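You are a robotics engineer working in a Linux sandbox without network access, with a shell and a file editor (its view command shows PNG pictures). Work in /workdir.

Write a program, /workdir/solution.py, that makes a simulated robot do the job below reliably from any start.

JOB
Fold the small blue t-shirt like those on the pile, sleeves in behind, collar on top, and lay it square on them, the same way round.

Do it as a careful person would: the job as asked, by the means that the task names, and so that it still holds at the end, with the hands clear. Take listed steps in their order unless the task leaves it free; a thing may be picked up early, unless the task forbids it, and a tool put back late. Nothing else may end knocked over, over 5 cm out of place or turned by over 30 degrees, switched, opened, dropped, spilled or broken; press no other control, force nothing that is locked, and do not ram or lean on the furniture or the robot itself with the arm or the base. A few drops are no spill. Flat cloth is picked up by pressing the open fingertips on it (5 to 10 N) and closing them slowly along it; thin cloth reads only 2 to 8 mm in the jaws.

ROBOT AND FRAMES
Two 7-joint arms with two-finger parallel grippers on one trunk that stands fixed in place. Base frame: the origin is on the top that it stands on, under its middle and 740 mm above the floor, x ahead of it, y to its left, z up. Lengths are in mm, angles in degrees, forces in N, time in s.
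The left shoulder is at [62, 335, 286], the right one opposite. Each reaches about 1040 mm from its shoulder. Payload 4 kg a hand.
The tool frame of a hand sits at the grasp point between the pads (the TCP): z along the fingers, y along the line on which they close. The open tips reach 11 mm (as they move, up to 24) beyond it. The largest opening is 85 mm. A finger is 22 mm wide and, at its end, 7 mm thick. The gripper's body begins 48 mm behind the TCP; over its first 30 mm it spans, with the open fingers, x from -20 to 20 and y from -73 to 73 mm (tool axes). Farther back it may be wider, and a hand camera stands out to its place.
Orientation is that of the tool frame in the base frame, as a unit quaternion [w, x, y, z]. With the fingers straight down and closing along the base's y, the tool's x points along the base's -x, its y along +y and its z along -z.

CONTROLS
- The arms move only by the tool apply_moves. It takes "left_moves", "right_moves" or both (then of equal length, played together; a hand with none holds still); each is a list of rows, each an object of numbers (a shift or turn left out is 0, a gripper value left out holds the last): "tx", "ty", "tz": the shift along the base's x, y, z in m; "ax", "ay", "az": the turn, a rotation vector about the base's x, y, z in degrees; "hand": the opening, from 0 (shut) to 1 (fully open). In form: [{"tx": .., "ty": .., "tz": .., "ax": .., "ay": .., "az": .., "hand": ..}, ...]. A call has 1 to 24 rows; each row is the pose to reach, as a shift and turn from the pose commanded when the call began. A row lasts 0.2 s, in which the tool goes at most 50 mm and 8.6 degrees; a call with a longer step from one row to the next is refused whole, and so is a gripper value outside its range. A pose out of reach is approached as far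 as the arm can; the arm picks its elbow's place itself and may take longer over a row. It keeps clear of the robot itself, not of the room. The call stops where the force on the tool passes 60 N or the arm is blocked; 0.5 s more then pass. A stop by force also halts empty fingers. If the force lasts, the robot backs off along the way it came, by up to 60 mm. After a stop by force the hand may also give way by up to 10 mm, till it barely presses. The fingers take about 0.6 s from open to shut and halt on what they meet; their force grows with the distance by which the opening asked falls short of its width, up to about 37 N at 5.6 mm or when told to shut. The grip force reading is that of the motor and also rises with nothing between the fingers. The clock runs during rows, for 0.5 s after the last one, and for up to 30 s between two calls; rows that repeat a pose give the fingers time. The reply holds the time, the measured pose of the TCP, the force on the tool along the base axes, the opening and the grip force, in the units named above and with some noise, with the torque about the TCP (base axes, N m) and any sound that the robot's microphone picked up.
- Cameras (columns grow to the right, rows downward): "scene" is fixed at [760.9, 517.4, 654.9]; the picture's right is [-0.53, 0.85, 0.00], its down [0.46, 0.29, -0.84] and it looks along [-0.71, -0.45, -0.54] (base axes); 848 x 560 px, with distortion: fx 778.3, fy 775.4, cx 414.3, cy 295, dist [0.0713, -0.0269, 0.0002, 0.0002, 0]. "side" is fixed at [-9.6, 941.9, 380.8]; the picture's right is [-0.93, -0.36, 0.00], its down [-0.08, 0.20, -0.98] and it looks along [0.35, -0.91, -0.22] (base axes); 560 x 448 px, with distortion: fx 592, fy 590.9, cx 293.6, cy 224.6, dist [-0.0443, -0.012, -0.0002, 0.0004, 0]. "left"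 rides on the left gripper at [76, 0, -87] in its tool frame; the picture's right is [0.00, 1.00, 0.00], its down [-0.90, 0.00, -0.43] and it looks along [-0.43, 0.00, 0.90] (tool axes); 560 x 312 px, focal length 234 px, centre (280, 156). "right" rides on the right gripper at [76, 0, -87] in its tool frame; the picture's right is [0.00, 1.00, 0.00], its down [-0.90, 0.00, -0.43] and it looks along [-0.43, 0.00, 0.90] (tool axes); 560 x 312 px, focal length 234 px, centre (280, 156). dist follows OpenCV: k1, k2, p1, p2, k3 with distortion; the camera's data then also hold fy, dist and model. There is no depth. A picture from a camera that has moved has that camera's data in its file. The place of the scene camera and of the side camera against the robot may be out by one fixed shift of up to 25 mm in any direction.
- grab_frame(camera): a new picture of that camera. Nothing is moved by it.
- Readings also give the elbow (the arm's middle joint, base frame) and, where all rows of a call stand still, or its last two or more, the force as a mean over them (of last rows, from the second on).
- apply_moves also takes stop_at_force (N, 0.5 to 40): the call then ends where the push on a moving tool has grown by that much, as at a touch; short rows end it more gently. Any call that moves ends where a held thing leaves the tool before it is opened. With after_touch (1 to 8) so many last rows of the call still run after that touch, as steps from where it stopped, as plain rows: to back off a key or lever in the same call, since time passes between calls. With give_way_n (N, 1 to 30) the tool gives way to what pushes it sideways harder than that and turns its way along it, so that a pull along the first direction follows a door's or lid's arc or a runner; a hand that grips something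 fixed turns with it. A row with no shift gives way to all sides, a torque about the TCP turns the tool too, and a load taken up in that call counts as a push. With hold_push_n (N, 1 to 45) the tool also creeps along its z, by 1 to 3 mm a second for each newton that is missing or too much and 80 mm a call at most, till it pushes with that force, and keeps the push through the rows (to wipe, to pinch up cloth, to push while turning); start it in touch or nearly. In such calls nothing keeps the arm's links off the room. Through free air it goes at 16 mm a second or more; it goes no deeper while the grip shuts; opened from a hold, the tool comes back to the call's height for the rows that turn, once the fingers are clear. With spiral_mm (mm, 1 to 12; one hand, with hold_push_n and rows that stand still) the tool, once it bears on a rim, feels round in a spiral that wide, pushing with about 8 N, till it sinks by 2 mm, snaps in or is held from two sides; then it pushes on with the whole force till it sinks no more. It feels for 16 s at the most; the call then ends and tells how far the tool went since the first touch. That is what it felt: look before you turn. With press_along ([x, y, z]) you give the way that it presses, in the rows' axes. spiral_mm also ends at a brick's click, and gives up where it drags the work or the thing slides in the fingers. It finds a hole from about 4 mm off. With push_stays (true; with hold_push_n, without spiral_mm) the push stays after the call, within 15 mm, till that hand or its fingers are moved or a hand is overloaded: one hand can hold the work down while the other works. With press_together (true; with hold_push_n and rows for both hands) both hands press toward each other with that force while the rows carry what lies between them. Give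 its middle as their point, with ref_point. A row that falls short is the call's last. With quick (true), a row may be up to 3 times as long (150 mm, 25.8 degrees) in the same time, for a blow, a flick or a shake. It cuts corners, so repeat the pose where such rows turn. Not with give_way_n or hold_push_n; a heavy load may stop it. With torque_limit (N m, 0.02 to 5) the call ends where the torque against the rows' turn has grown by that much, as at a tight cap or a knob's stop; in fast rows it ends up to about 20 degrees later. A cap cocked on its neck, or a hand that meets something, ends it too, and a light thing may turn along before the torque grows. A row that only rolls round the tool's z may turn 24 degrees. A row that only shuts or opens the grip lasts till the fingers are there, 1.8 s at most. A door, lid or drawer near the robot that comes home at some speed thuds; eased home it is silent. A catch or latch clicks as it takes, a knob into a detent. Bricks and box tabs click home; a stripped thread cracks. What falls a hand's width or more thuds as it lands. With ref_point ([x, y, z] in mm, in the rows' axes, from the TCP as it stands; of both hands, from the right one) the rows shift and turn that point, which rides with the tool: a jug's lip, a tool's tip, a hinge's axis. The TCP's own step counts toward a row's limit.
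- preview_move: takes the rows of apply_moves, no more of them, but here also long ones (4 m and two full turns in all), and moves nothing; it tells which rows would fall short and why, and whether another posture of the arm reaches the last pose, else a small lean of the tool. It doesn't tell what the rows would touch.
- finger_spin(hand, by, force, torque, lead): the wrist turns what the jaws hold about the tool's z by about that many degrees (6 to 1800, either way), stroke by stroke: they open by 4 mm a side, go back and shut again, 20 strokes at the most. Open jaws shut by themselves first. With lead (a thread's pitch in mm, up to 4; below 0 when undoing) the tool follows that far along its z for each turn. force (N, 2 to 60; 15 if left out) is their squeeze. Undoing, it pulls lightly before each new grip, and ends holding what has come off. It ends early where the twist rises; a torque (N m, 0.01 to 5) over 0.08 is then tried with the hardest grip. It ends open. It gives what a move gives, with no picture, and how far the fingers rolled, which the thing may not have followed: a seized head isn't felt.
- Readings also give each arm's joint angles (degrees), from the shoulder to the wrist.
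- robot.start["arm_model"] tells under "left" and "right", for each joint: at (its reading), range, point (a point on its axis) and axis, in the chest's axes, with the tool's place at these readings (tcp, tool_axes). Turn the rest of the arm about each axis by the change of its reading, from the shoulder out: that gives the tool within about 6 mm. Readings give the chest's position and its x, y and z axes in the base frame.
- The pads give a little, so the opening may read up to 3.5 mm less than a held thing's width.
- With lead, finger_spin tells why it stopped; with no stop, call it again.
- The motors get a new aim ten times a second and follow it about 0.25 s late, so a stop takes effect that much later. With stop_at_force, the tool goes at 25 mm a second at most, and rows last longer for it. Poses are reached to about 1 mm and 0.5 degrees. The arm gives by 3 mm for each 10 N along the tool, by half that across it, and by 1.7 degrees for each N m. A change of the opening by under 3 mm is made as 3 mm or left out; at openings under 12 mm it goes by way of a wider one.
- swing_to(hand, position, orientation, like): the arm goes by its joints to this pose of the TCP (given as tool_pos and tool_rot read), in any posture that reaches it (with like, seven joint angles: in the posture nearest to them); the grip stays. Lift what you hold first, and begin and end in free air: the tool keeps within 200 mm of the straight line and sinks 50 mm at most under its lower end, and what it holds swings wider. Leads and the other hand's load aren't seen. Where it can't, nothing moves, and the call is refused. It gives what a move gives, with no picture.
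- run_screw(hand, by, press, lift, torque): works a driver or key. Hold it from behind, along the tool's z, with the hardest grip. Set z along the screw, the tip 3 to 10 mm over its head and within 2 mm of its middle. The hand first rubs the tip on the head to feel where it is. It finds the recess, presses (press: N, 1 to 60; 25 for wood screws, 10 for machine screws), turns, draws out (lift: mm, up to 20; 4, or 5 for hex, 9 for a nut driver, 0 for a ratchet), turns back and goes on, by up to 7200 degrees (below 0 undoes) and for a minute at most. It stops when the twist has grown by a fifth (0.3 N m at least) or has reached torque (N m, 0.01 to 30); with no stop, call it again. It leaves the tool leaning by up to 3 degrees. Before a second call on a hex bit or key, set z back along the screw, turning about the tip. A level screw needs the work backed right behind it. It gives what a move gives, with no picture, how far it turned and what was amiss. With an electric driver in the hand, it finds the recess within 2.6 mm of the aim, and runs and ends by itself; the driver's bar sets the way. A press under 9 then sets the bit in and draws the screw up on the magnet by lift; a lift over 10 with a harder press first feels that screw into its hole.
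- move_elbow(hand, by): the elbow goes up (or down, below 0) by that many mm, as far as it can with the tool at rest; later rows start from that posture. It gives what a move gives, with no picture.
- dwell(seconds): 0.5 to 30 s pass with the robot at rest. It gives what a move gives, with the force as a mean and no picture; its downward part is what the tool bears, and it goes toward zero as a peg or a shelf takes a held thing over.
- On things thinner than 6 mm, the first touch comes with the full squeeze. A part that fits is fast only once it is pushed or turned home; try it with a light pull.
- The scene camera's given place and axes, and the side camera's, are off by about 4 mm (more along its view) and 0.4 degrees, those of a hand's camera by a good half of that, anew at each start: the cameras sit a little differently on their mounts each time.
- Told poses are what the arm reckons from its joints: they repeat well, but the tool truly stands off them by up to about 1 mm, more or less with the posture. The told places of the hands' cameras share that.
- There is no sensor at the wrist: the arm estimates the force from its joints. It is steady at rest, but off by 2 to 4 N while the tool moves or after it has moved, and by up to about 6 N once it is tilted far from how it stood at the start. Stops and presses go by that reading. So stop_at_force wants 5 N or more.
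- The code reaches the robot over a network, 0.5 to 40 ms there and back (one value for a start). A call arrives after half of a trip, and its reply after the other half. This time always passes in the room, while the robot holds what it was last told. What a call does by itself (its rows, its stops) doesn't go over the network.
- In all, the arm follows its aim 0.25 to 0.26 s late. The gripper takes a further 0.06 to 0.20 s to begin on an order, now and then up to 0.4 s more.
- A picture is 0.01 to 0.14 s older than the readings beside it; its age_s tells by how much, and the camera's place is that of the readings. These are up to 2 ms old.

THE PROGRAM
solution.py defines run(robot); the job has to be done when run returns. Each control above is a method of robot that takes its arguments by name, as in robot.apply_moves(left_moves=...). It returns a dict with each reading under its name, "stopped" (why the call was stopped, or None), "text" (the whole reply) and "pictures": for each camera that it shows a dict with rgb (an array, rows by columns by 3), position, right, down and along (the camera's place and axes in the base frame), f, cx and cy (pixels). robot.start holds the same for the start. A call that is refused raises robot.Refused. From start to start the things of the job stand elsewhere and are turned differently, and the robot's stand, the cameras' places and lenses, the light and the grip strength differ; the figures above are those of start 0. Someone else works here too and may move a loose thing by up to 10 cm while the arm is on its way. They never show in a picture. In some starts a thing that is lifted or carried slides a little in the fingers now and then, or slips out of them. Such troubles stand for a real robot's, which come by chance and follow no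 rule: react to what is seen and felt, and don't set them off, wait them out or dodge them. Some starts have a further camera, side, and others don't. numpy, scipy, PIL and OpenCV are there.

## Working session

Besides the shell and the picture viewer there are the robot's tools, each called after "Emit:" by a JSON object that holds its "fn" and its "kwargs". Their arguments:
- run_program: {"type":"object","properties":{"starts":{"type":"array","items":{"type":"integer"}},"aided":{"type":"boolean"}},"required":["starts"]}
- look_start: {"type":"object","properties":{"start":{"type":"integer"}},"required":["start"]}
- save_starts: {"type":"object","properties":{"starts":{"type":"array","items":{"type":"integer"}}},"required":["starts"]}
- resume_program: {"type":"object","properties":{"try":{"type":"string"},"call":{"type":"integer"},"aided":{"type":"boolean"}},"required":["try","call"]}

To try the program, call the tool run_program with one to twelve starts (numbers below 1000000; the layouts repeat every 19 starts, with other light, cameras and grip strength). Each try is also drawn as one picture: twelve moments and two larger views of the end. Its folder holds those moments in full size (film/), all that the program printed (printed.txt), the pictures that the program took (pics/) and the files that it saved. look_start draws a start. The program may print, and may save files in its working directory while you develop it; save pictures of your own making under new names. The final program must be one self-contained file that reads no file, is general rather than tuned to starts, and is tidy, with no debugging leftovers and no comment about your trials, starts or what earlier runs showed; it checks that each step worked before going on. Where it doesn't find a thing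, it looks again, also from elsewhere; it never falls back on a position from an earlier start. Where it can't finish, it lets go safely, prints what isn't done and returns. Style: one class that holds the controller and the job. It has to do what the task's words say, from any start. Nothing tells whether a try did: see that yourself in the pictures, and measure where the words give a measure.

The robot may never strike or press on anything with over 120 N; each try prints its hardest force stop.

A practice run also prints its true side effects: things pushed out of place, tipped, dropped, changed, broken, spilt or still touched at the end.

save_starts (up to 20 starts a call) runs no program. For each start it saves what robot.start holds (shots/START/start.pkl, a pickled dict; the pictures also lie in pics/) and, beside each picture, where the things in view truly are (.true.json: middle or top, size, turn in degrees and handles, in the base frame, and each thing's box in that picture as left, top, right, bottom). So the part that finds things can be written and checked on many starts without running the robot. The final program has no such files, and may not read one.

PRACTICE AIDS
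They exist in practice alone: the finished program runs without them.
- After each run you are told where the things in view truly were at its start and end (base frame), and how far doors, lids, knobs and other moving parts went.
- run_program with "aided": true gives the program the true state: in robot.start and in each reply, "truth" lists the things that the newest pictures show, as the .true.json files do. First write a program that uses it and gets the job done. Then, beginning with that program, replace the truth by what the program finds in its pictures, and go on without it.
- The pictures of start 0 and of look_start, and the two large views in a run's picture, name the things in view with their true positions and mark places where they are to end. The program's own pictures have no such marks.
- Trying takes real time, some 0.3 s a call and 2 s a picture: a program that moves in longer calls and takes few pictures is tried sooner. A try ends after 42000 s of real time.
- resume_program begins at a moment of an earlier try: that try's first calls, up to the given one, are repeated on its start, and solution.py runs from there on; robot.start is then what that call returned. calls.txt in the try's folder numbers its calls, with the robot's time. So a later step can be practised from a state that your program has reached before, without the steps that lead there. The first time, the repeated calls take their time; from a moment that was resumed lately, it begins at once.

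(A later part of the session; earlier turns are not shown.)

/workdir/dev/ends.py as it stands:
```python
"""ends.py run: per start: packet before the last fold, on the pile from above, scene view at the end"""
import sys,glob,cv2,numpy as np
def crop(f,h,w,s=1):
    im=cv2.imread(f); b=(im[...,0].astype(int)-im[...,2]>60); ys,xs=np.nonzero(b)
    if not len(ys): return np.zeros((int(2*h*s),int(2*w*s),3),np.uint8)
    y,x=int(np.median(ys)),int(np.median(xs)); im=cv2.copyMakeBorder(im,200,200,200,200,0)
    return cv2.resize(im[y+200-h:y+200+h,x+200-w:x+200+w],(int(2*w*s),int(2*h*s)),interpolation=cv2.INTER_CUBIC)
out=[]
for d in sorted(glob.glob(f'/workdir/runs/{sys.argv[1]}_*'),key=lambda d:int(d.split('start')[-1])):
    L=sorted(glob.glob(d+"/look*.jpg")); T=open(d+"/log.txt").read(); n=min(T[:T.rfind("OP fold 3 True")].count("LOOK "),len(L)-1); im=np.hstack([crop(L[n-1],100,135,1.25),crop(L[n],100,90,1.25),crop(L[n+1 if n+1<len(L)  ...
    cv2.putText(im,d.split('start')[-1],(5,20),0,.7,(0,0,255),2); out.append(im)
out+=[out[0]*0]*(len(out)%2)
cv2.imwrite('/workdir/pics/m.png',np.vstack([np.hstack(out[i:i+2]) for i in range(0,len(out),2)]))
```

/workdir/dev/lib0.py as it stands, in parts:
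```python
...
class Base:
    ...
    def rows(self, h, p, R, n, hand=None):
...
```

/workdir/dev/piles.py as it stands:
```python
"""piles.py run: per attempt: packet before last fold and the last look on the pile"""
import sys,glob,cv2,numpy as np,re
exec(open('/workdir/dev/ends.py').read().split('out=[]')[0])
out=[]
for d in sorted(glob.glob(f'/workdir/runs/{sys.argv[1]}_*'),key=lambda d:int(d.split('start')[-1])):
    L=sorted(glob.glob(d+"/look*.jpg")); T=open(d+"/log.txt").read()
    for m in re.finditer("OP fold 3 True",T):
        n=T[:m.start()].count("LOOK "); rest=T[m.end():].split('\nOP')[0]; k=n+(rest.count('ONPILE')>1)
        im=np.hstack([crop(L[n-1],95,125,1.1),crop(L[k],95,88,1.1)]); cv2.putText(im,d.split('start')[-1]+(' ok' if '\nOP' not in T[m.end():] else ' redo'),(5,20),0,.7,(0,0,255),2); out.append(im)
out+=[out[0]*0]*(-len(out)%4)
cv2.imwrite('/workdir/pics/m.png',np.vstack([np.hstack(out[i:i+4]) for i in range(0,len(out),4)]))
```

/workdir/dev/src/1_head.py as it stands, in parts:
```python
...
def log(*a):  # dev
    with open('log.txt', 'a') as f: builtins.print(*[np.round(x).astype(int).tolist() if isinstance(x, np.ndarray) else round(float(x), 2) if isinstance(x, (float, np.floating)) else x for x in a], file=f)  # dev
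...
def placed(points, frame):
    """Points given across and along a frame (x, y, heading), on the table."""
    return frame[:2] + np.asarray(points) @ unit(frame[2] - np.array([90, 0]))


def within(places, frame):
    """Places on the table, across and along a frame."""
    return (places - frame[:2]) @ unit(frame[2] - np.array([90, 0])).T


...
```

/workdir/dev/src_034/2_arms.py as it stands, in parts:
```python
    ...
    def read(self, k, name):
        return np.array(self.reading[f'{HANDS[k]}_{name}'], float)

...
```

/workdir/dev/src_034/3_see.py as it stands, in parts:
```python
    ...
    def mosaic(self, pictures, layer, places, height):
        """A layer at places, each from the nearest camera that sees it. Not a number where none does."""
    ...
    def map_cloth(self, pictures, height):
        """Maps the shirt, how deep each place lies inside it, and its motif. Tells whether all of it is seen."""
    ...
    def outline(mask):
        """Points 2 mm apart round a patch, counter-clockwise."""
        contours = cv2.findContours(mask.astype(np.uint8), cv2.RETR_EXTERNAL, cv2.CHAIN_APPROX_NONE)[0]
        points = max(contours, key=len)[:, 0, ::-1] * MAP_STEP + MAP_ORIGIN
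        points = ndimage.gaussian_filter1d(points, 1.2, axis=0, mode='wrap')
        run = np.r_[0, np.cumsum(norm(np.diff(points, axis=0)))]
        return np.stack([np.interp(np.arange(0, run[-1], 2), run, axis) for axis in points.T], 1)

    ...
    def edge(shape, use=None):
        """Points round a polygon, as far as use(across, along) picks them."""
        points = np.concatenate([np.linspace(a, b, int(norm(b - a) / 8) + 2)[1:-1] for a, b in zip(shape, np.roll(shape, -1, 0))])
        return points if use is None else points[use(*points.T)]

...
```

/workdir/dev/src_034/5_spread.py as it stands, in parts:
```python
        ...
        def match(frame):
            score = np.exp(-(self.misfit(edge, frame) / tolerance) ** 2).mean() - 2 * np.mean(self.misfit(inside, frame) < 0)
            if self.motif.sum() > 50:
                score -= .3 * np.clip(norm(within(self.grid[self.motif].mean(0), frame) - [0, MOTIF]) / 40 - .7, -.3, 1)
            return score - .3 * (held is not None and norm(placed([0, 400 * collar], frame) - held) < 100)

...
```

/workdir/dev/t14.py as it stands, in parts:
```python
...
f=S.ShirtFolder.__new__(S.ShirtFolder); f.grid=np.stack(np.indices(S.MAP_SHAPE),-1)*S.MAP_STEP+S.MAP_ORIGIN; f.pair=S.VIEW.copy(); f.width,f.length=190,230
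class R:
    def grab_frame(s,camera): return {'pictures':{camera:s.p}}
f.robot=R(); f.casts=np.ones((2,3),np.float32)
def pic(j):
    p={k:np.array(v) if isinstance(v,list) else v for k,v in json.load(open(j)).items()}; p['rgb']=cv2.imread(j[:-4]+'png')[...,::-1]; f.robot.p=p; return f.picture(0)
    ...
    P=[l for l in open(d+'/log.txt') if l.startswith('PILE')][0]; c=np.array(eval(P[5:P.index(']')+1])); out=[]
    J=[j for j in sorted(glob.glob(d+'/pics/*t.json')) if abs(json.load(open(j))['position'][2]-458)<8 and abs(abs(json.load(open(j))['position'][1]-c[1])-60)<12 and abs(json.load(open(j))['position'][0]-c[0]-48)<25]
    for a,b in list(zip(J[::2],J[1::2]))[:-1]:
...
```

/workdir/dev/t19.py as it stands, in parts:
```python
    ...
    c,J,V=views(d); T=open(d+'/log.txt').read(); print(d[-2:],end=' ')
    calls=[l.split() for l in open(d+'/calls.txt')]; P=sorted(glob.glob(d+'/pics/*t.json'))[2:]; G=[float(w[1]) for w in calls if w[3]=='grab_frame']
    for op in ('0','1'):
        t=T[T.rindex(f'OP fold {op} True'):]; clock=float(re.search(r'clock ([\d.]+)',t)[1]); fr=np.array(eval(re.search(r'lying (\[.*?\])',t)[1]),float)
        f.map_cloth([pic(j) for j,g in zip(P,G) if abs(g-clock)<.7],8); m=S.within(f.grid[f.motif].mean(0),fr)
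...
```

View /workdir/pics/m.png

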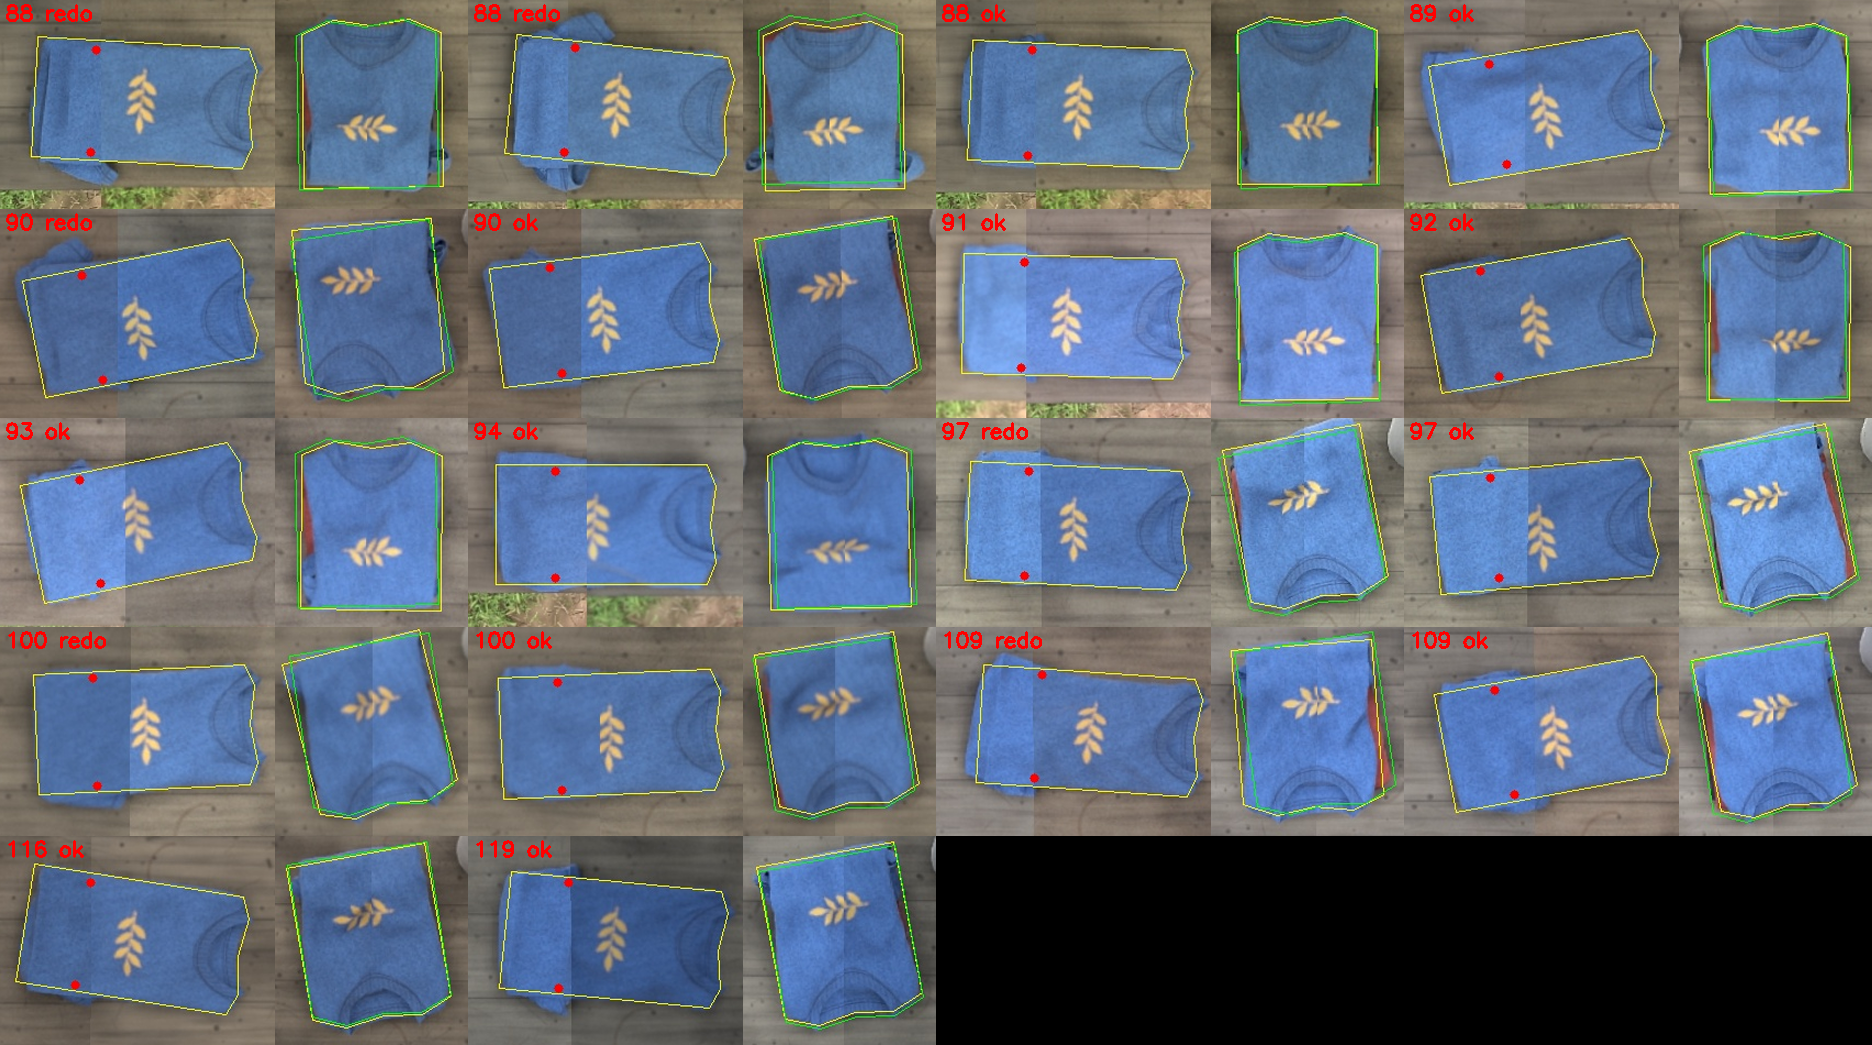

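```bash
cd /workdir/runs; for s in 90 97 100 109 116 119; do echo == $s; grep -h "^PILE\|^BACK" 035_start$s/log.txt | tr '\n' ';' | cut -c1-420; echo; done; grep -v "truth\|gaps\|lying\|^      l" 035_start116/log.txt | awk '/OP fold 2/{p=1} p' | sed -n '12,36p' | cut -c1-140; cd /workdir/dev; cat > lastpic.py <<'EOF'
import sys,glob,cv2,numpy as np
out=[]
for s in sys.argv[2].split(','):
    P=sorted(glob.glob(f'/workdir/runs/{sys.argv[1]}_start{s}/pics/*t.png'),key=lambda p:int(p.split('/')[-1].split('_')[0]))[-2:]
    im=np.hstack([cv2.imread(p)[:,60:500] for p in P]); cv2.putText(im,s,(5,20),0,.7,(0,0,255),2); out.append(im)
out+=[out[0]*0]*(len(out)%2)
cv2.imwrite('/workdir/pics/m.png',np.vstack([np.hstack(out[i:i+2]) for i in range(0,len(out),2)]))
EOF
python3 lastpic.py 035 90,97,100,109,116,119
```

```text
== 90
PILE [134, -523] 1.98 35 191.14 230.02;PILE [134, -522] 1.6 38 188.79 227.83;PILE [200, -507] 8.93 34 191.7 230.41;PILE [199, -507] 9.19 35 190.7 229.9;BACK [135, -525] [134, -522];

== 97
PILE [32, -521] 1.44 36 190.2 230.79;PILE [32, -522] 2.13 37 189.51 230.13;PILE [197, -499] 11.66 35 190.85 231.32;PILE [197, -499] 11.35 36 189.75 230.81;PILE [197, -498] 11.11 37 189.77 230.18;BACK [32, -537] [32, -522];

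== 100
PILE [135, -521] 2.28 37 191.07 230.74;PILE [134, -521] 1.48 35 191.93 230.91;PILE [201, -506] 9.19 35 192.93 231.25;PILE [200, -505] 8.3 34 192.61 231.42;BACK [131, -508] [134, -521];

== 109
PILE [132, -520] 2.13 36 189.52 229.77;PILE [132, -519] 1.68 34 189.94 230.38;PILE [197, -503] 8.65 30 192.04 232.28;PILE [198, -503] 8.53 34 190.1 230.68;BACK [125, -507] [132, -519];

== 116
PILE [34, -523] 1.34 36 190.4 231.07;PILE [34, -523] 1.6 38 190.17 230.34;PILE [202, -503] 9.22 35 191.99 231.92;BACK [43, -530] [34, -523];

== 119
PILE [131, -521] 2.3 34 187.95 228.17;PILE [130, -521] 2.46 30 191.23 229.58;PILE [195, -504] 10.64 30 190.6 230.63;BACK [123, -522] [130, -521];

      r [39, -463, 330, 0, 16, 0, 85] err [0, 0, 0, 0] F [1, -2, 1] w 85.1 q [-122, -20, 5, 115, -11, 94, 127] el [130, -209, 683]
  [228.8] rows 2 real 1830 
      r [39, -583, 330, 0, 16, 0, 85] err [1, 0, 0, 0] F [1, 0, 1] w 85.1 q [-115, -4, -1, 104, -14, 87, 116] el [68, -301, 706]
PILE [34, -523] 1.6 38 190.17 230.34
  [232.4] rows 10 real 1833 
      r [-119, -528, 288, -178, 6, 0, 85] err [0, 1, 0, 0] F [2, -1, 2] w 85.1 q [-131, -2, 6, 108, -4, 78, -41] el [65, -316, 706]
  [233.5] rows 2 real 1834 
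      r [-119, -528, 148, -178, 6, 0, 85] err [-1, 0, 0, 0] F [1, 1, 3] w 85.1 q [-130, 9, 9, 126, -7, 50, -36] el [13, -379, 701]
  [238.6] rows 19 real 1840 
      r [86, -522, 1, -178, 26, 6, 85] err [0, -1, -1, 0] F [2, -1, 1] w 85.1 q [-132, 41, -18, 142, -30, 17, -32] el [-127, -531, 605]
  [240.2] rows 5 real 1841 
      r [59, -523, 152, -178, 26, 1, 85] err [-1, 0, -1, 0] F [0, -1, 0] w 85.1 q [-143, 8, -18, 135, -22, 55, -38] el [9, -361, 702]
  [246.0] rows swing real 1845 
      r [217, -459, 330, 0, 16, 0, 85] err [0, 0, 0, 0] F [2, 0, 1] w 85.1 q [-60, -24, 2, 118, -14, 79, 64] el [-31, -185, 670]
  [246.7] rows 1 real 1846 
      r [217, -458, 330, 0, 16, 0, 85] err [0, 0, 0, 0] F [0, 0, 2] w 85.1 q [-60, -24, 2, 117, -14, 79, 64] el [-30, -188, 672]
  [247.7] rows 2 real 1847 
      r [217, -578, 330, 0, 16, 0, 85] err [0, -1, -1, 0] F [1, -2, 1] w 85.1 q [-59, -7, 14, 107, -14, 76, 76] el [28, -289, 703]
PILE [202, -503] 9.22 35 191.99 231.92
  carry [[213.0, -1.0], [353.0, -23.0]] plans [(4.3, [0, 1]), (9.1, [0, 1]), (14.3, [0, 1]), (20.3, [0, 1]), (26.6, [0, 1]), (28.3, [0, 1])]
  [262.0] rows swing real 1866 
      r [217, -578, 330, 0, 16, 0, 85] err [0, 0, 0, 0] F [1, 0, 1] w 85.1 q [-59, -8, 14, 107, -14, 76, 76] el [27, -286, 703]
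  [264.1] rows 4 real 1867 
      r [261, -393, 258, -2, 7, 0, 75] err [0, 0, 0, 0] F [-1, 0, 1] w 75.7 q [-51, -18, -19, 125, -11, 67, 35] el [-26, -231, 686]
  [266.3] rows 4 real 1869 
```

View /workdir/pics/m.png

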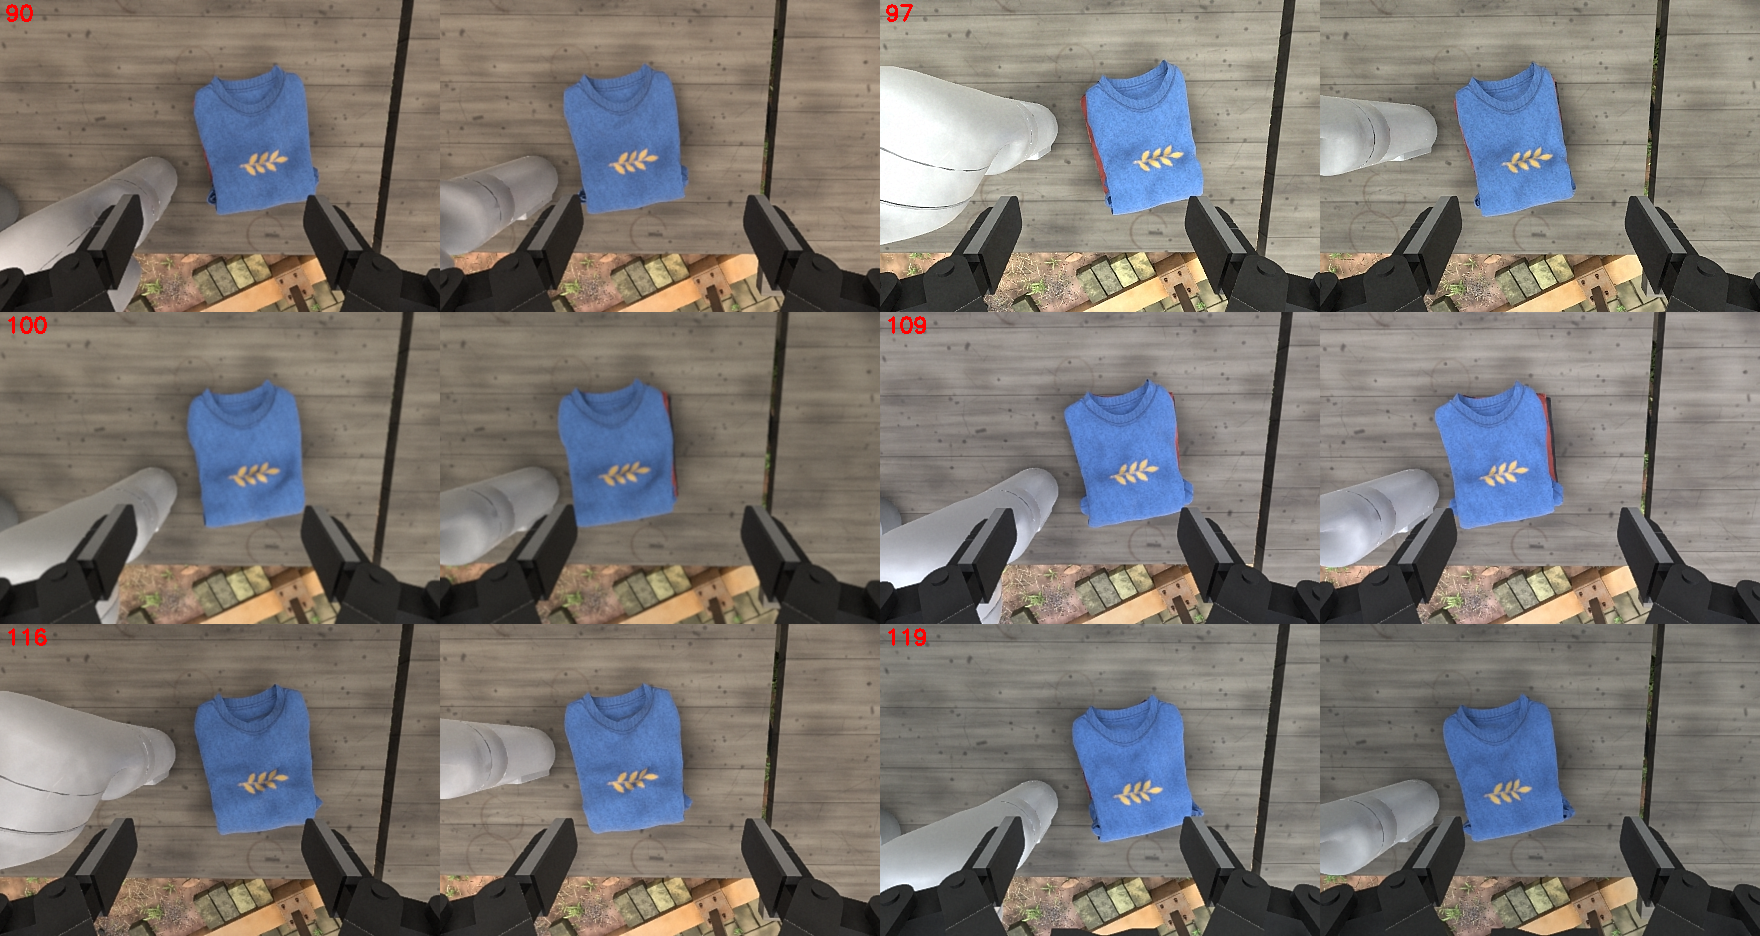

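```bash
cd /workdir/dev; cat > f2.py <<'EOF'
"""per hem tuck and side: pinch width, force, corner before/after"""
import sys,glob,re,numpy as np
sys.path.insert(0,'/workdir'); from solution import within
R=[]
for d in sorted(sum([glob.glob(f'/workdir/runs/{r}_*') for r in sys.argv[1:]],[])):
    op=None; rows=[]; before=None
    for l in open(d+'/log.txt'):
        m=re.match(r'      ([lr]) (\[.*?\]) err (\[.*?\]) F (\[.*?\]) w (\S+)',l)
        if m and eval(m[2])[6]==0: rows.append((m[1],eval(m[2]),eval(m[4])[2],float(m[5])))
        if l.startswith('OP'): op=l.split()[1:]; last,rows=rows,[]
        if 'truth' in l and 'own_corners' in l:
            own=np.array(eval(re.search(r"'own_corners': (\[\[.*?\]\])",l)[1])); cor=np.array(eval(re.search(r"'corners': (\[\[.*?\]\])",l)[1]))
        if l.startswith('  lying') and op and op[0]=='fold':
            fr=np.array(eval(re.search(r"\[.*?\]",l)[0]),float); o=within(own[:2,:2],fr); c=within(cor[:,:2],fr)
            if op[1]=='1': before=o; edge=sorted(c[c[:,1]<200][:,0]); fr0=fr
            if op[1]=='2' and op[2]=='True' and len(edge)==2:
                for i in np.argsort(o[:,0]):
                    s=np.sign(o[i,0]-o[1-i,0]); hs=[[r for r in last if r[0]==h] for h in 'lr']
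                    h=max(hs,key=lambda r:s*within(np.array(r[0][1][:2],float),fr0)[0]); u=within(np.array(h[0][1][:2],float),fr0)
                    R.append([int(d.split('/')[-1][:3]),int(d.split('start')[-1]),s,h[0][2],h[min(1,len(h)-1)][3],h[-1][3],s*u[0],s*edge[int(s>0)],s*before[i,0],before[i,1],s*o[i,0],o[i,1],fr0[2]-90])
            op=None
R=np.array(R); np.save('/tmp/f2.npy',R); names='run start side F w1 wend upinch edge u0 v0 u1 v1 ang'.split()
for s in (-1,1):
    r=R[R[:,2]==s]; print('side',s,len(r),'mean',dict(zip(names[3:],r[:,3:].mean(0).round(1).tolist()))); print('  corr with u1',{n:round(float(np.corrcoef(r[:,i],r[:,10])[0,1]),2) for i,n in enumerate(names) if i>2},'flap',np.corrcoef(r[:,7]-r[:,8],r[:,10])[0,1].round(2))
np.set_printoptions(suppress=True,linewidth=200)
r=R[R[:,0]>=34]; print(names); print(r[np.argsort(-r[:,10])].round(1)[::2])
EOF
python3 f2.py 030 033 034 035
```

```text
side -1 57 mean {'F': 7.7, 'w1': 3.9, 'wend': 3.9, 'upinch': 68.2, 'edge': 87.5, 'u0': 19.9, 'v0': 6.3, 'u1': 46.5, 'v1': 246.2, 'ang': 0.2}
  corr with u1 {'F': 0.43, 'w1': -0.18, 'wend': -0.16, 'upinch': 0.37, 'edge': 0.36, 'u0': 0.38, 'v0': -0.33, 'u1': 1.0, 'v1': 0.48, 'ang': 0.22} flap -0.21
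side 1 57 mean {'F': 7.1, 'w1': 3.7, 'wend': 3.7, 'upinch': 68.4, 'edge': 78.0, 'u0': 15.9, 'v0': 9.0, 'u1': 58.9, 'v1': 241.9, 'ang': 0.2}
  corr with u1 {'F': 0.25, 'w1': -0.35, 'wend': -0.34, 'upinch': 0.16, 'edge': 0.36, 'u0': 0.57, 'v0': -0.49, 'u1': 1.0, 'v1': -0.04, 'ang': 0.01} flap -0.54
['run', 'start', 'side', 'F', 'w1', 'wend', 'upinch', 'edge', 'u0', 'v0', 'u1', 'v1', 'ang']
[[ 35.  119.    1.    6.    2.5   2.5  66.5  78.8  22.8   3.6 129.  232.6  -4. ]
 [ 35.   90.   -1.    9.    3.6   3.6  68.1  92.6  26.9   9.3 103.4 233.    9. ]
 [ 35.   88.   -1.   12.    3.5   3.5  66.7  92.   12.2   2.2  94.1 263.6  -4. ]
 [ 35.   90.    1.   10.    2.    2.   69.5  82.7  18.9   4.1  79.  254.6   9. ]
 [ 35.  116.    1.    4.    2.4   2.4  69.   77.3  11.3   6.4  77.9 256.3  -7. ]
 [ 35.   90.    1.   10.    2.7   2.7  68.   82.3  21.2   0.4  69.4 253.4   7. ]
 [ 34.   87.    1.    8.    6.    6.5  67.   84.   39.    4.   64.4 248.9   0. ]
 [ 34.   84.   -1.    6.    3.3   3.3  72.2  87.2  29.2  -0.   62.3 252.1  -6. ]
 [ 34.   76.   -1.   10.    2.7   2.7  68.2  87.1  31.1  -1.4  59.  259.8   3. ]
 [ 35.  100.    1.    7.    4.7   4.7  70.   81.4   9.2   4.5  57.9 255.1   3. ]
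 [ 35.   97.   -1.   10.    4.4   4.4  70.7  91.5  36.3   2.5  56.4 254.4  -4. ]
 [ 34.   78.   -1.    6.    2.8   3.2  72.2  80.7  22.2   0.7  55.2 261.4  -6. ]
 [ 34.   85.   -1.   11.    4.7   4.7  64.   80.7  19.2   1.   52.7 261.9  -6. ]
 [ 34.   82.    1.    8.    4.3   4.3  69.1  81.9  26.2  10.3  52.4 240.2  -5. ]
 [ 35.   90.   -1.    8.    6.    5.3  69.   88.5  20.1   8.5  51.3 239.    7. ]
 [ 34.   78.    1.    7.    2.    2.   70.7  82.9  26.2  18.8  49.5 243.3  -6. ]
 [ 35.   97.   -1.    8.    3.9   3.9  67.1  88.6  31.8   3.8  48.6 236.1   5. ]
 [ 35.  119.   -1.    9.    4.5   4.5  67.8  88.6  10.6   8.3  47.8 252.5  -4. ]
 [ 34.   81.   -1.   10.    4.3   4.9  67.5  89.7  15.6  11.3  45.6 255.8   8. ]
 [ 34.   77.    1.    7.    3.1   3.1  69.   70.1  -3.5  28.2  45.  245.    3. ]
 [ 34.   86.    1.    7.    3.2   3.2  70.8  71.8   2.5   3.7  44.4 237.1   8. ]
 [ 35.  116.   -1.    8.    2.    2.   65.9  86.2  21.9   6.4  42.2 272.8  -7. ]
 [ 34.   80.    1.    7.    4.    4.   64.4  75.1   4.6  24.1  39.  225.   -1. ]
 [ 34.   87.   -1.    9.    2.5   2.5  69.   82.    4.    6.   38.3 268.7   0. ]
 [ 35.  100.   -1.    7.    3.9   3.9  71.4  81.9  13.    1.2  36.4 261.3   1. ]
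 [ 35.   91.   -1.    9.    3.2   3.2  67.4  84.2  23.   10.   35.2 238.4  -5. ]
 [ 35.  119.   -1.    8.    5.3   5.3  62.3  88.3   6.8   7.3  33.5 241.8  -6. ]
 [ 34.   79.   -1.    2.    3.1   3.1  67.4  91.8  16.4  15.6  29.5 218.8  -5. ]
 [ 35.   94.    1.    2.    2.4   2.4  63.   68.  -16.   41.   23.  219.    0. ]
 [ 34.   79.    1.    2.    3.7   3.7  69.1  68.4  -4.8  31.7  21.6 218.4  -5. ]
 [ 35.   97.    1.    7.    5.5   5.5  67.5  78.7   1.3   2.9  19.  240.3   5. ]
 [ 34.   80.   -1.    6.    2.9   2.9  64.6  81.    8.2  12.9  14.  217.   -1. ]]
```

```bash
cd /workdir/dev; cat t18.py | head -20; cat > t23.py <<'EOF'
"""side profiles of the packets on the pile"""
from t14 import *
import re
f.mark=lambda *a,**k:0; f.snap=lambda *a:0; ims=[]
for d in sorted(glob.glob(f'/workdir/runs/{sys.argv[1]}_*'),key=lambda d:int(d.split('start')[-1])):
    T=open(d+'/log.txt').read(); calls=[l.split() for l in open(d+'/calls.txt')]
    P=sorted([p for p in glob.glob(d+'/pics/*t.json') if '/000_' not in p],key=lambda p:int(p.split('/')[-1].split('_')[0])); G=[float(w[1]) for w in calls if w[3]=='grab_frame']; assert len(P)==len(G)
    for m in re.finditer('OP fold 3 True',T):
        pl=re.findall(r'PILE (\[.*?\]) (\S+) (\d+) (\S+) (\S+)\n',T[:m.start()])[-1]; f.pile=np.r_[eval(pl[0]),float(pl[1])]; f.pile_height=int(pl[2])+9
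        rest=T[m.end():].split('\nOP')[0]; clock=float(re.findall(r'clock ([\d.]+)',rest)[1]); i=max(k for k,g in enumerate(G) if g<=clock+.5)
        ps=[pic(P[i-1]),pic(P[i])]; f.map_cloth(ps,f.pile_height+16); o=S.within(f.outline(f.cloth),f.pile)
        vs=np.arange(-100,90,12); print(d.split('start')[-1].ljust(4),*[' '.join('%3d'%(s*o[abs(o[:,1]-v)<6,0]).max() for v in vs)+' |' for s in (-1,1)])
        g=S.placed(np.stack(np.meshgrid(np.arange(-135,135,.75),np.arange(135,-135,-.75)),-1),f.pile)
        ps=[dict(p,**{str(c):p['rgb'][...,c].astype(np.float32) for c in range(3)}) for p in ps]
        im=np.nan_to_num(np.stack([f.mosaic(ps,str(c),g,f.pile_height+16) for c in (2,1,0)],-1)).astype(np.uint8); im=np.ascontiguousarray(im); cv2.putText(im,d.split('start')[-1],(3,16),0,.6,(0,0,255),2); ims.append(im)
ims+=[ims[0]*0]*(-len(ims)%6); cv2.imwrite('/workdir/pics/m.png',cv2.resize(np.vstack([np.hstack(ims[i:i+6]) for i in range(0,len(ims),6)]),None,fx=.9,fy=.9))
EOF
python3 t23.py 035
```

```text
from t14 import *
def show(*a): print(*[np.round(x).astype(int).tolist() if isinstance(x,np.ndarray) else round(x,1) if isinstance(x,float) else x for x in a],end=' ')
S.log=lambda *a: show(*a) if a[0] in('PILE','  carry') else 0
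f.snap=f.mark=lambda *a,**k:0
def views(d):
    P=[l for l in open(d+'/log.txt') if l.startswith('PILE')]; c=np.array(eval(P[-1][5:P[-1].index(']')+1])) if P else np.array([164,520])
    pos={j:np.array(json.load(open(j))['position']) for j in sorted(glob.glob(d+'/pics/*t.json'))}
    return c,[j for j,p in pos.items() if abs(p[2]-458)<8 and abs(abs(p[1]-c[1])-60)<15 and abs(p[0]-c[0]-48)<25],[j for j,p in pos.items() if abs(abs(p[1])-130)<8 and abs(p[2]-438)<8]
if __name__=='__main__':
  ims=[]
  for d in sorted(glob.glob('/workdir/runs/030_*'))+['/workdir/runs/032_start53']:
    c,J,V=views(d); print(d[-2:],end=' ')
    f.view_pile=lambda p:[pic(J[0]),pic(J[1])]; f.pile=np.r_[c,0.]; f.find_pile(); c0=f.casts[0].copy()
    if not V: continue
    cs=[]
    for j in V:
        if J[0][-9:]==j[-9:]: pic(j); cs.append(f.casts[0]-c0)
    ps=[pic(J[-2]),pic(J[-1])]; f.map_cloth(ps,f.pile_height+12); m=f.grid[f.motif].mean(0)
    h=max(range(150),key=lambda l:f.agreement(ps,m,l))
    G=S.placed(np.stack(np.indices((130,150)),-1)*2.-[130,150],f.pile); sh=f.sample(ps[0],'shade',G,f.pile_height+25); bl=ndimage.binary_erosion(f.sample(ps[0],'blue',G,f.pile_height+25)>.3,iterations=4)
88    83  83  84  84  84  81  76  75  77  78  80  82  84  85  88  89 | 101 110 111 108 100  92  87  90  91  93  96  98 100 100 102 102 |
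88   113 115 112 104  89  82  77  78  79  82  83  84  85  85  85  80 | 126 126 119 100  90  92  92  94  95  95  95  95  96  95  94  92 |
88    84  94  94  93  84  83  86  88  90  89  91  92  92  94  94  93 |  81  85  85  82  82  84  85  87  88  90  92  93  95  97  98  98 |
89    91  94  94  93  93  92  92  91  92  93  95  97  99 100 101 102 |  87  87  88  88  87  87  88  90  93  93  93  92  92  93  91  87 |
90    93 109 112 111 106  98  89  87  89  91  93  96  97  99 101 100 |  95 100 100  93  94  98 100 102 104 106 108 108 109 109 108 106 |
90    91  94  91  83  79  78  79  81  82  84  86  87  88  89  89  87 |  92  97 100 100  92  92  93  94  96  96  98  98  98  98  98  97 |
91    90  90  91  91  92  91  86  87  88  88  90  92  95  96  96  96 |  85  90  90  87  89  89  90  92  95  95  97  98  98  99 101 103 |
92    82  84  87  88  86  75  76  76  78  77  79  84  91  95  96  94 |  90  91  94  94  91  93  95  98 100 102 102 102 103 103 103 102 |
93    86  89  89  91  90  78  71  72  73  74  77  79  80  82  84  86 |  94  94  92  92  92  93  93  95  97  98 100 100 101 100  99  97 |
94    99 101 102 100  99 102 102 103 104 105 105 105 104 104 103 100 |  92  90  87  84  84  86  87  87  90  90  90  93  93  94  93  88 |
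97    95  96  95  94  93  93  93  93  93  93  94  94  96  96  96  93 |  76  75  75  75  76  78  80  84  86  89  89  90  91  93  93  93 |
97    81  81  74  75  72  72  72  74  75  76  78  78  80  80  79  77 |  90  89  87  86  84  86  86  85  87  87  85  86  87  87  86  86 |
100   83  82  83  84  85  83  84  85  86  89  90  92  94  95  96  95 | 104 109 109 104  89  87  87  88  89  89  91  91  91  91  88  88 |
100   94  93  93  93  92  92  92  92  93  93  95  98  99  99  98  95 |  81  81  80  78  79  82  86  88  90  91  91  90  89  87  83  81 |
109   87  87  87  87  86  83  74  71  69  70  72  73  73  73  72  69 |  88  99  99  97  93  90  92  94  95  98 100 102 105 107 109 111 |
109   95  99  99  96  86  86  88  89  91  92  93  95  96  98 100 100 |  93  95  96  94  81  75  76  76  77  77  80  83  82  82  81  79 |
116   84  84  86  87  87  87  87  88  89  90  91  92  93  94  95  95 |  88  97  97  90  86  88  90  92  92  92  93  94  96  97  96  95 |
119   94  94  91  92  92  86  81  83  85  85  88  90  91  92  91  91 | 101  97  93  88  85  86  89  89  90  92  92  92  94  94  94  93 |
```

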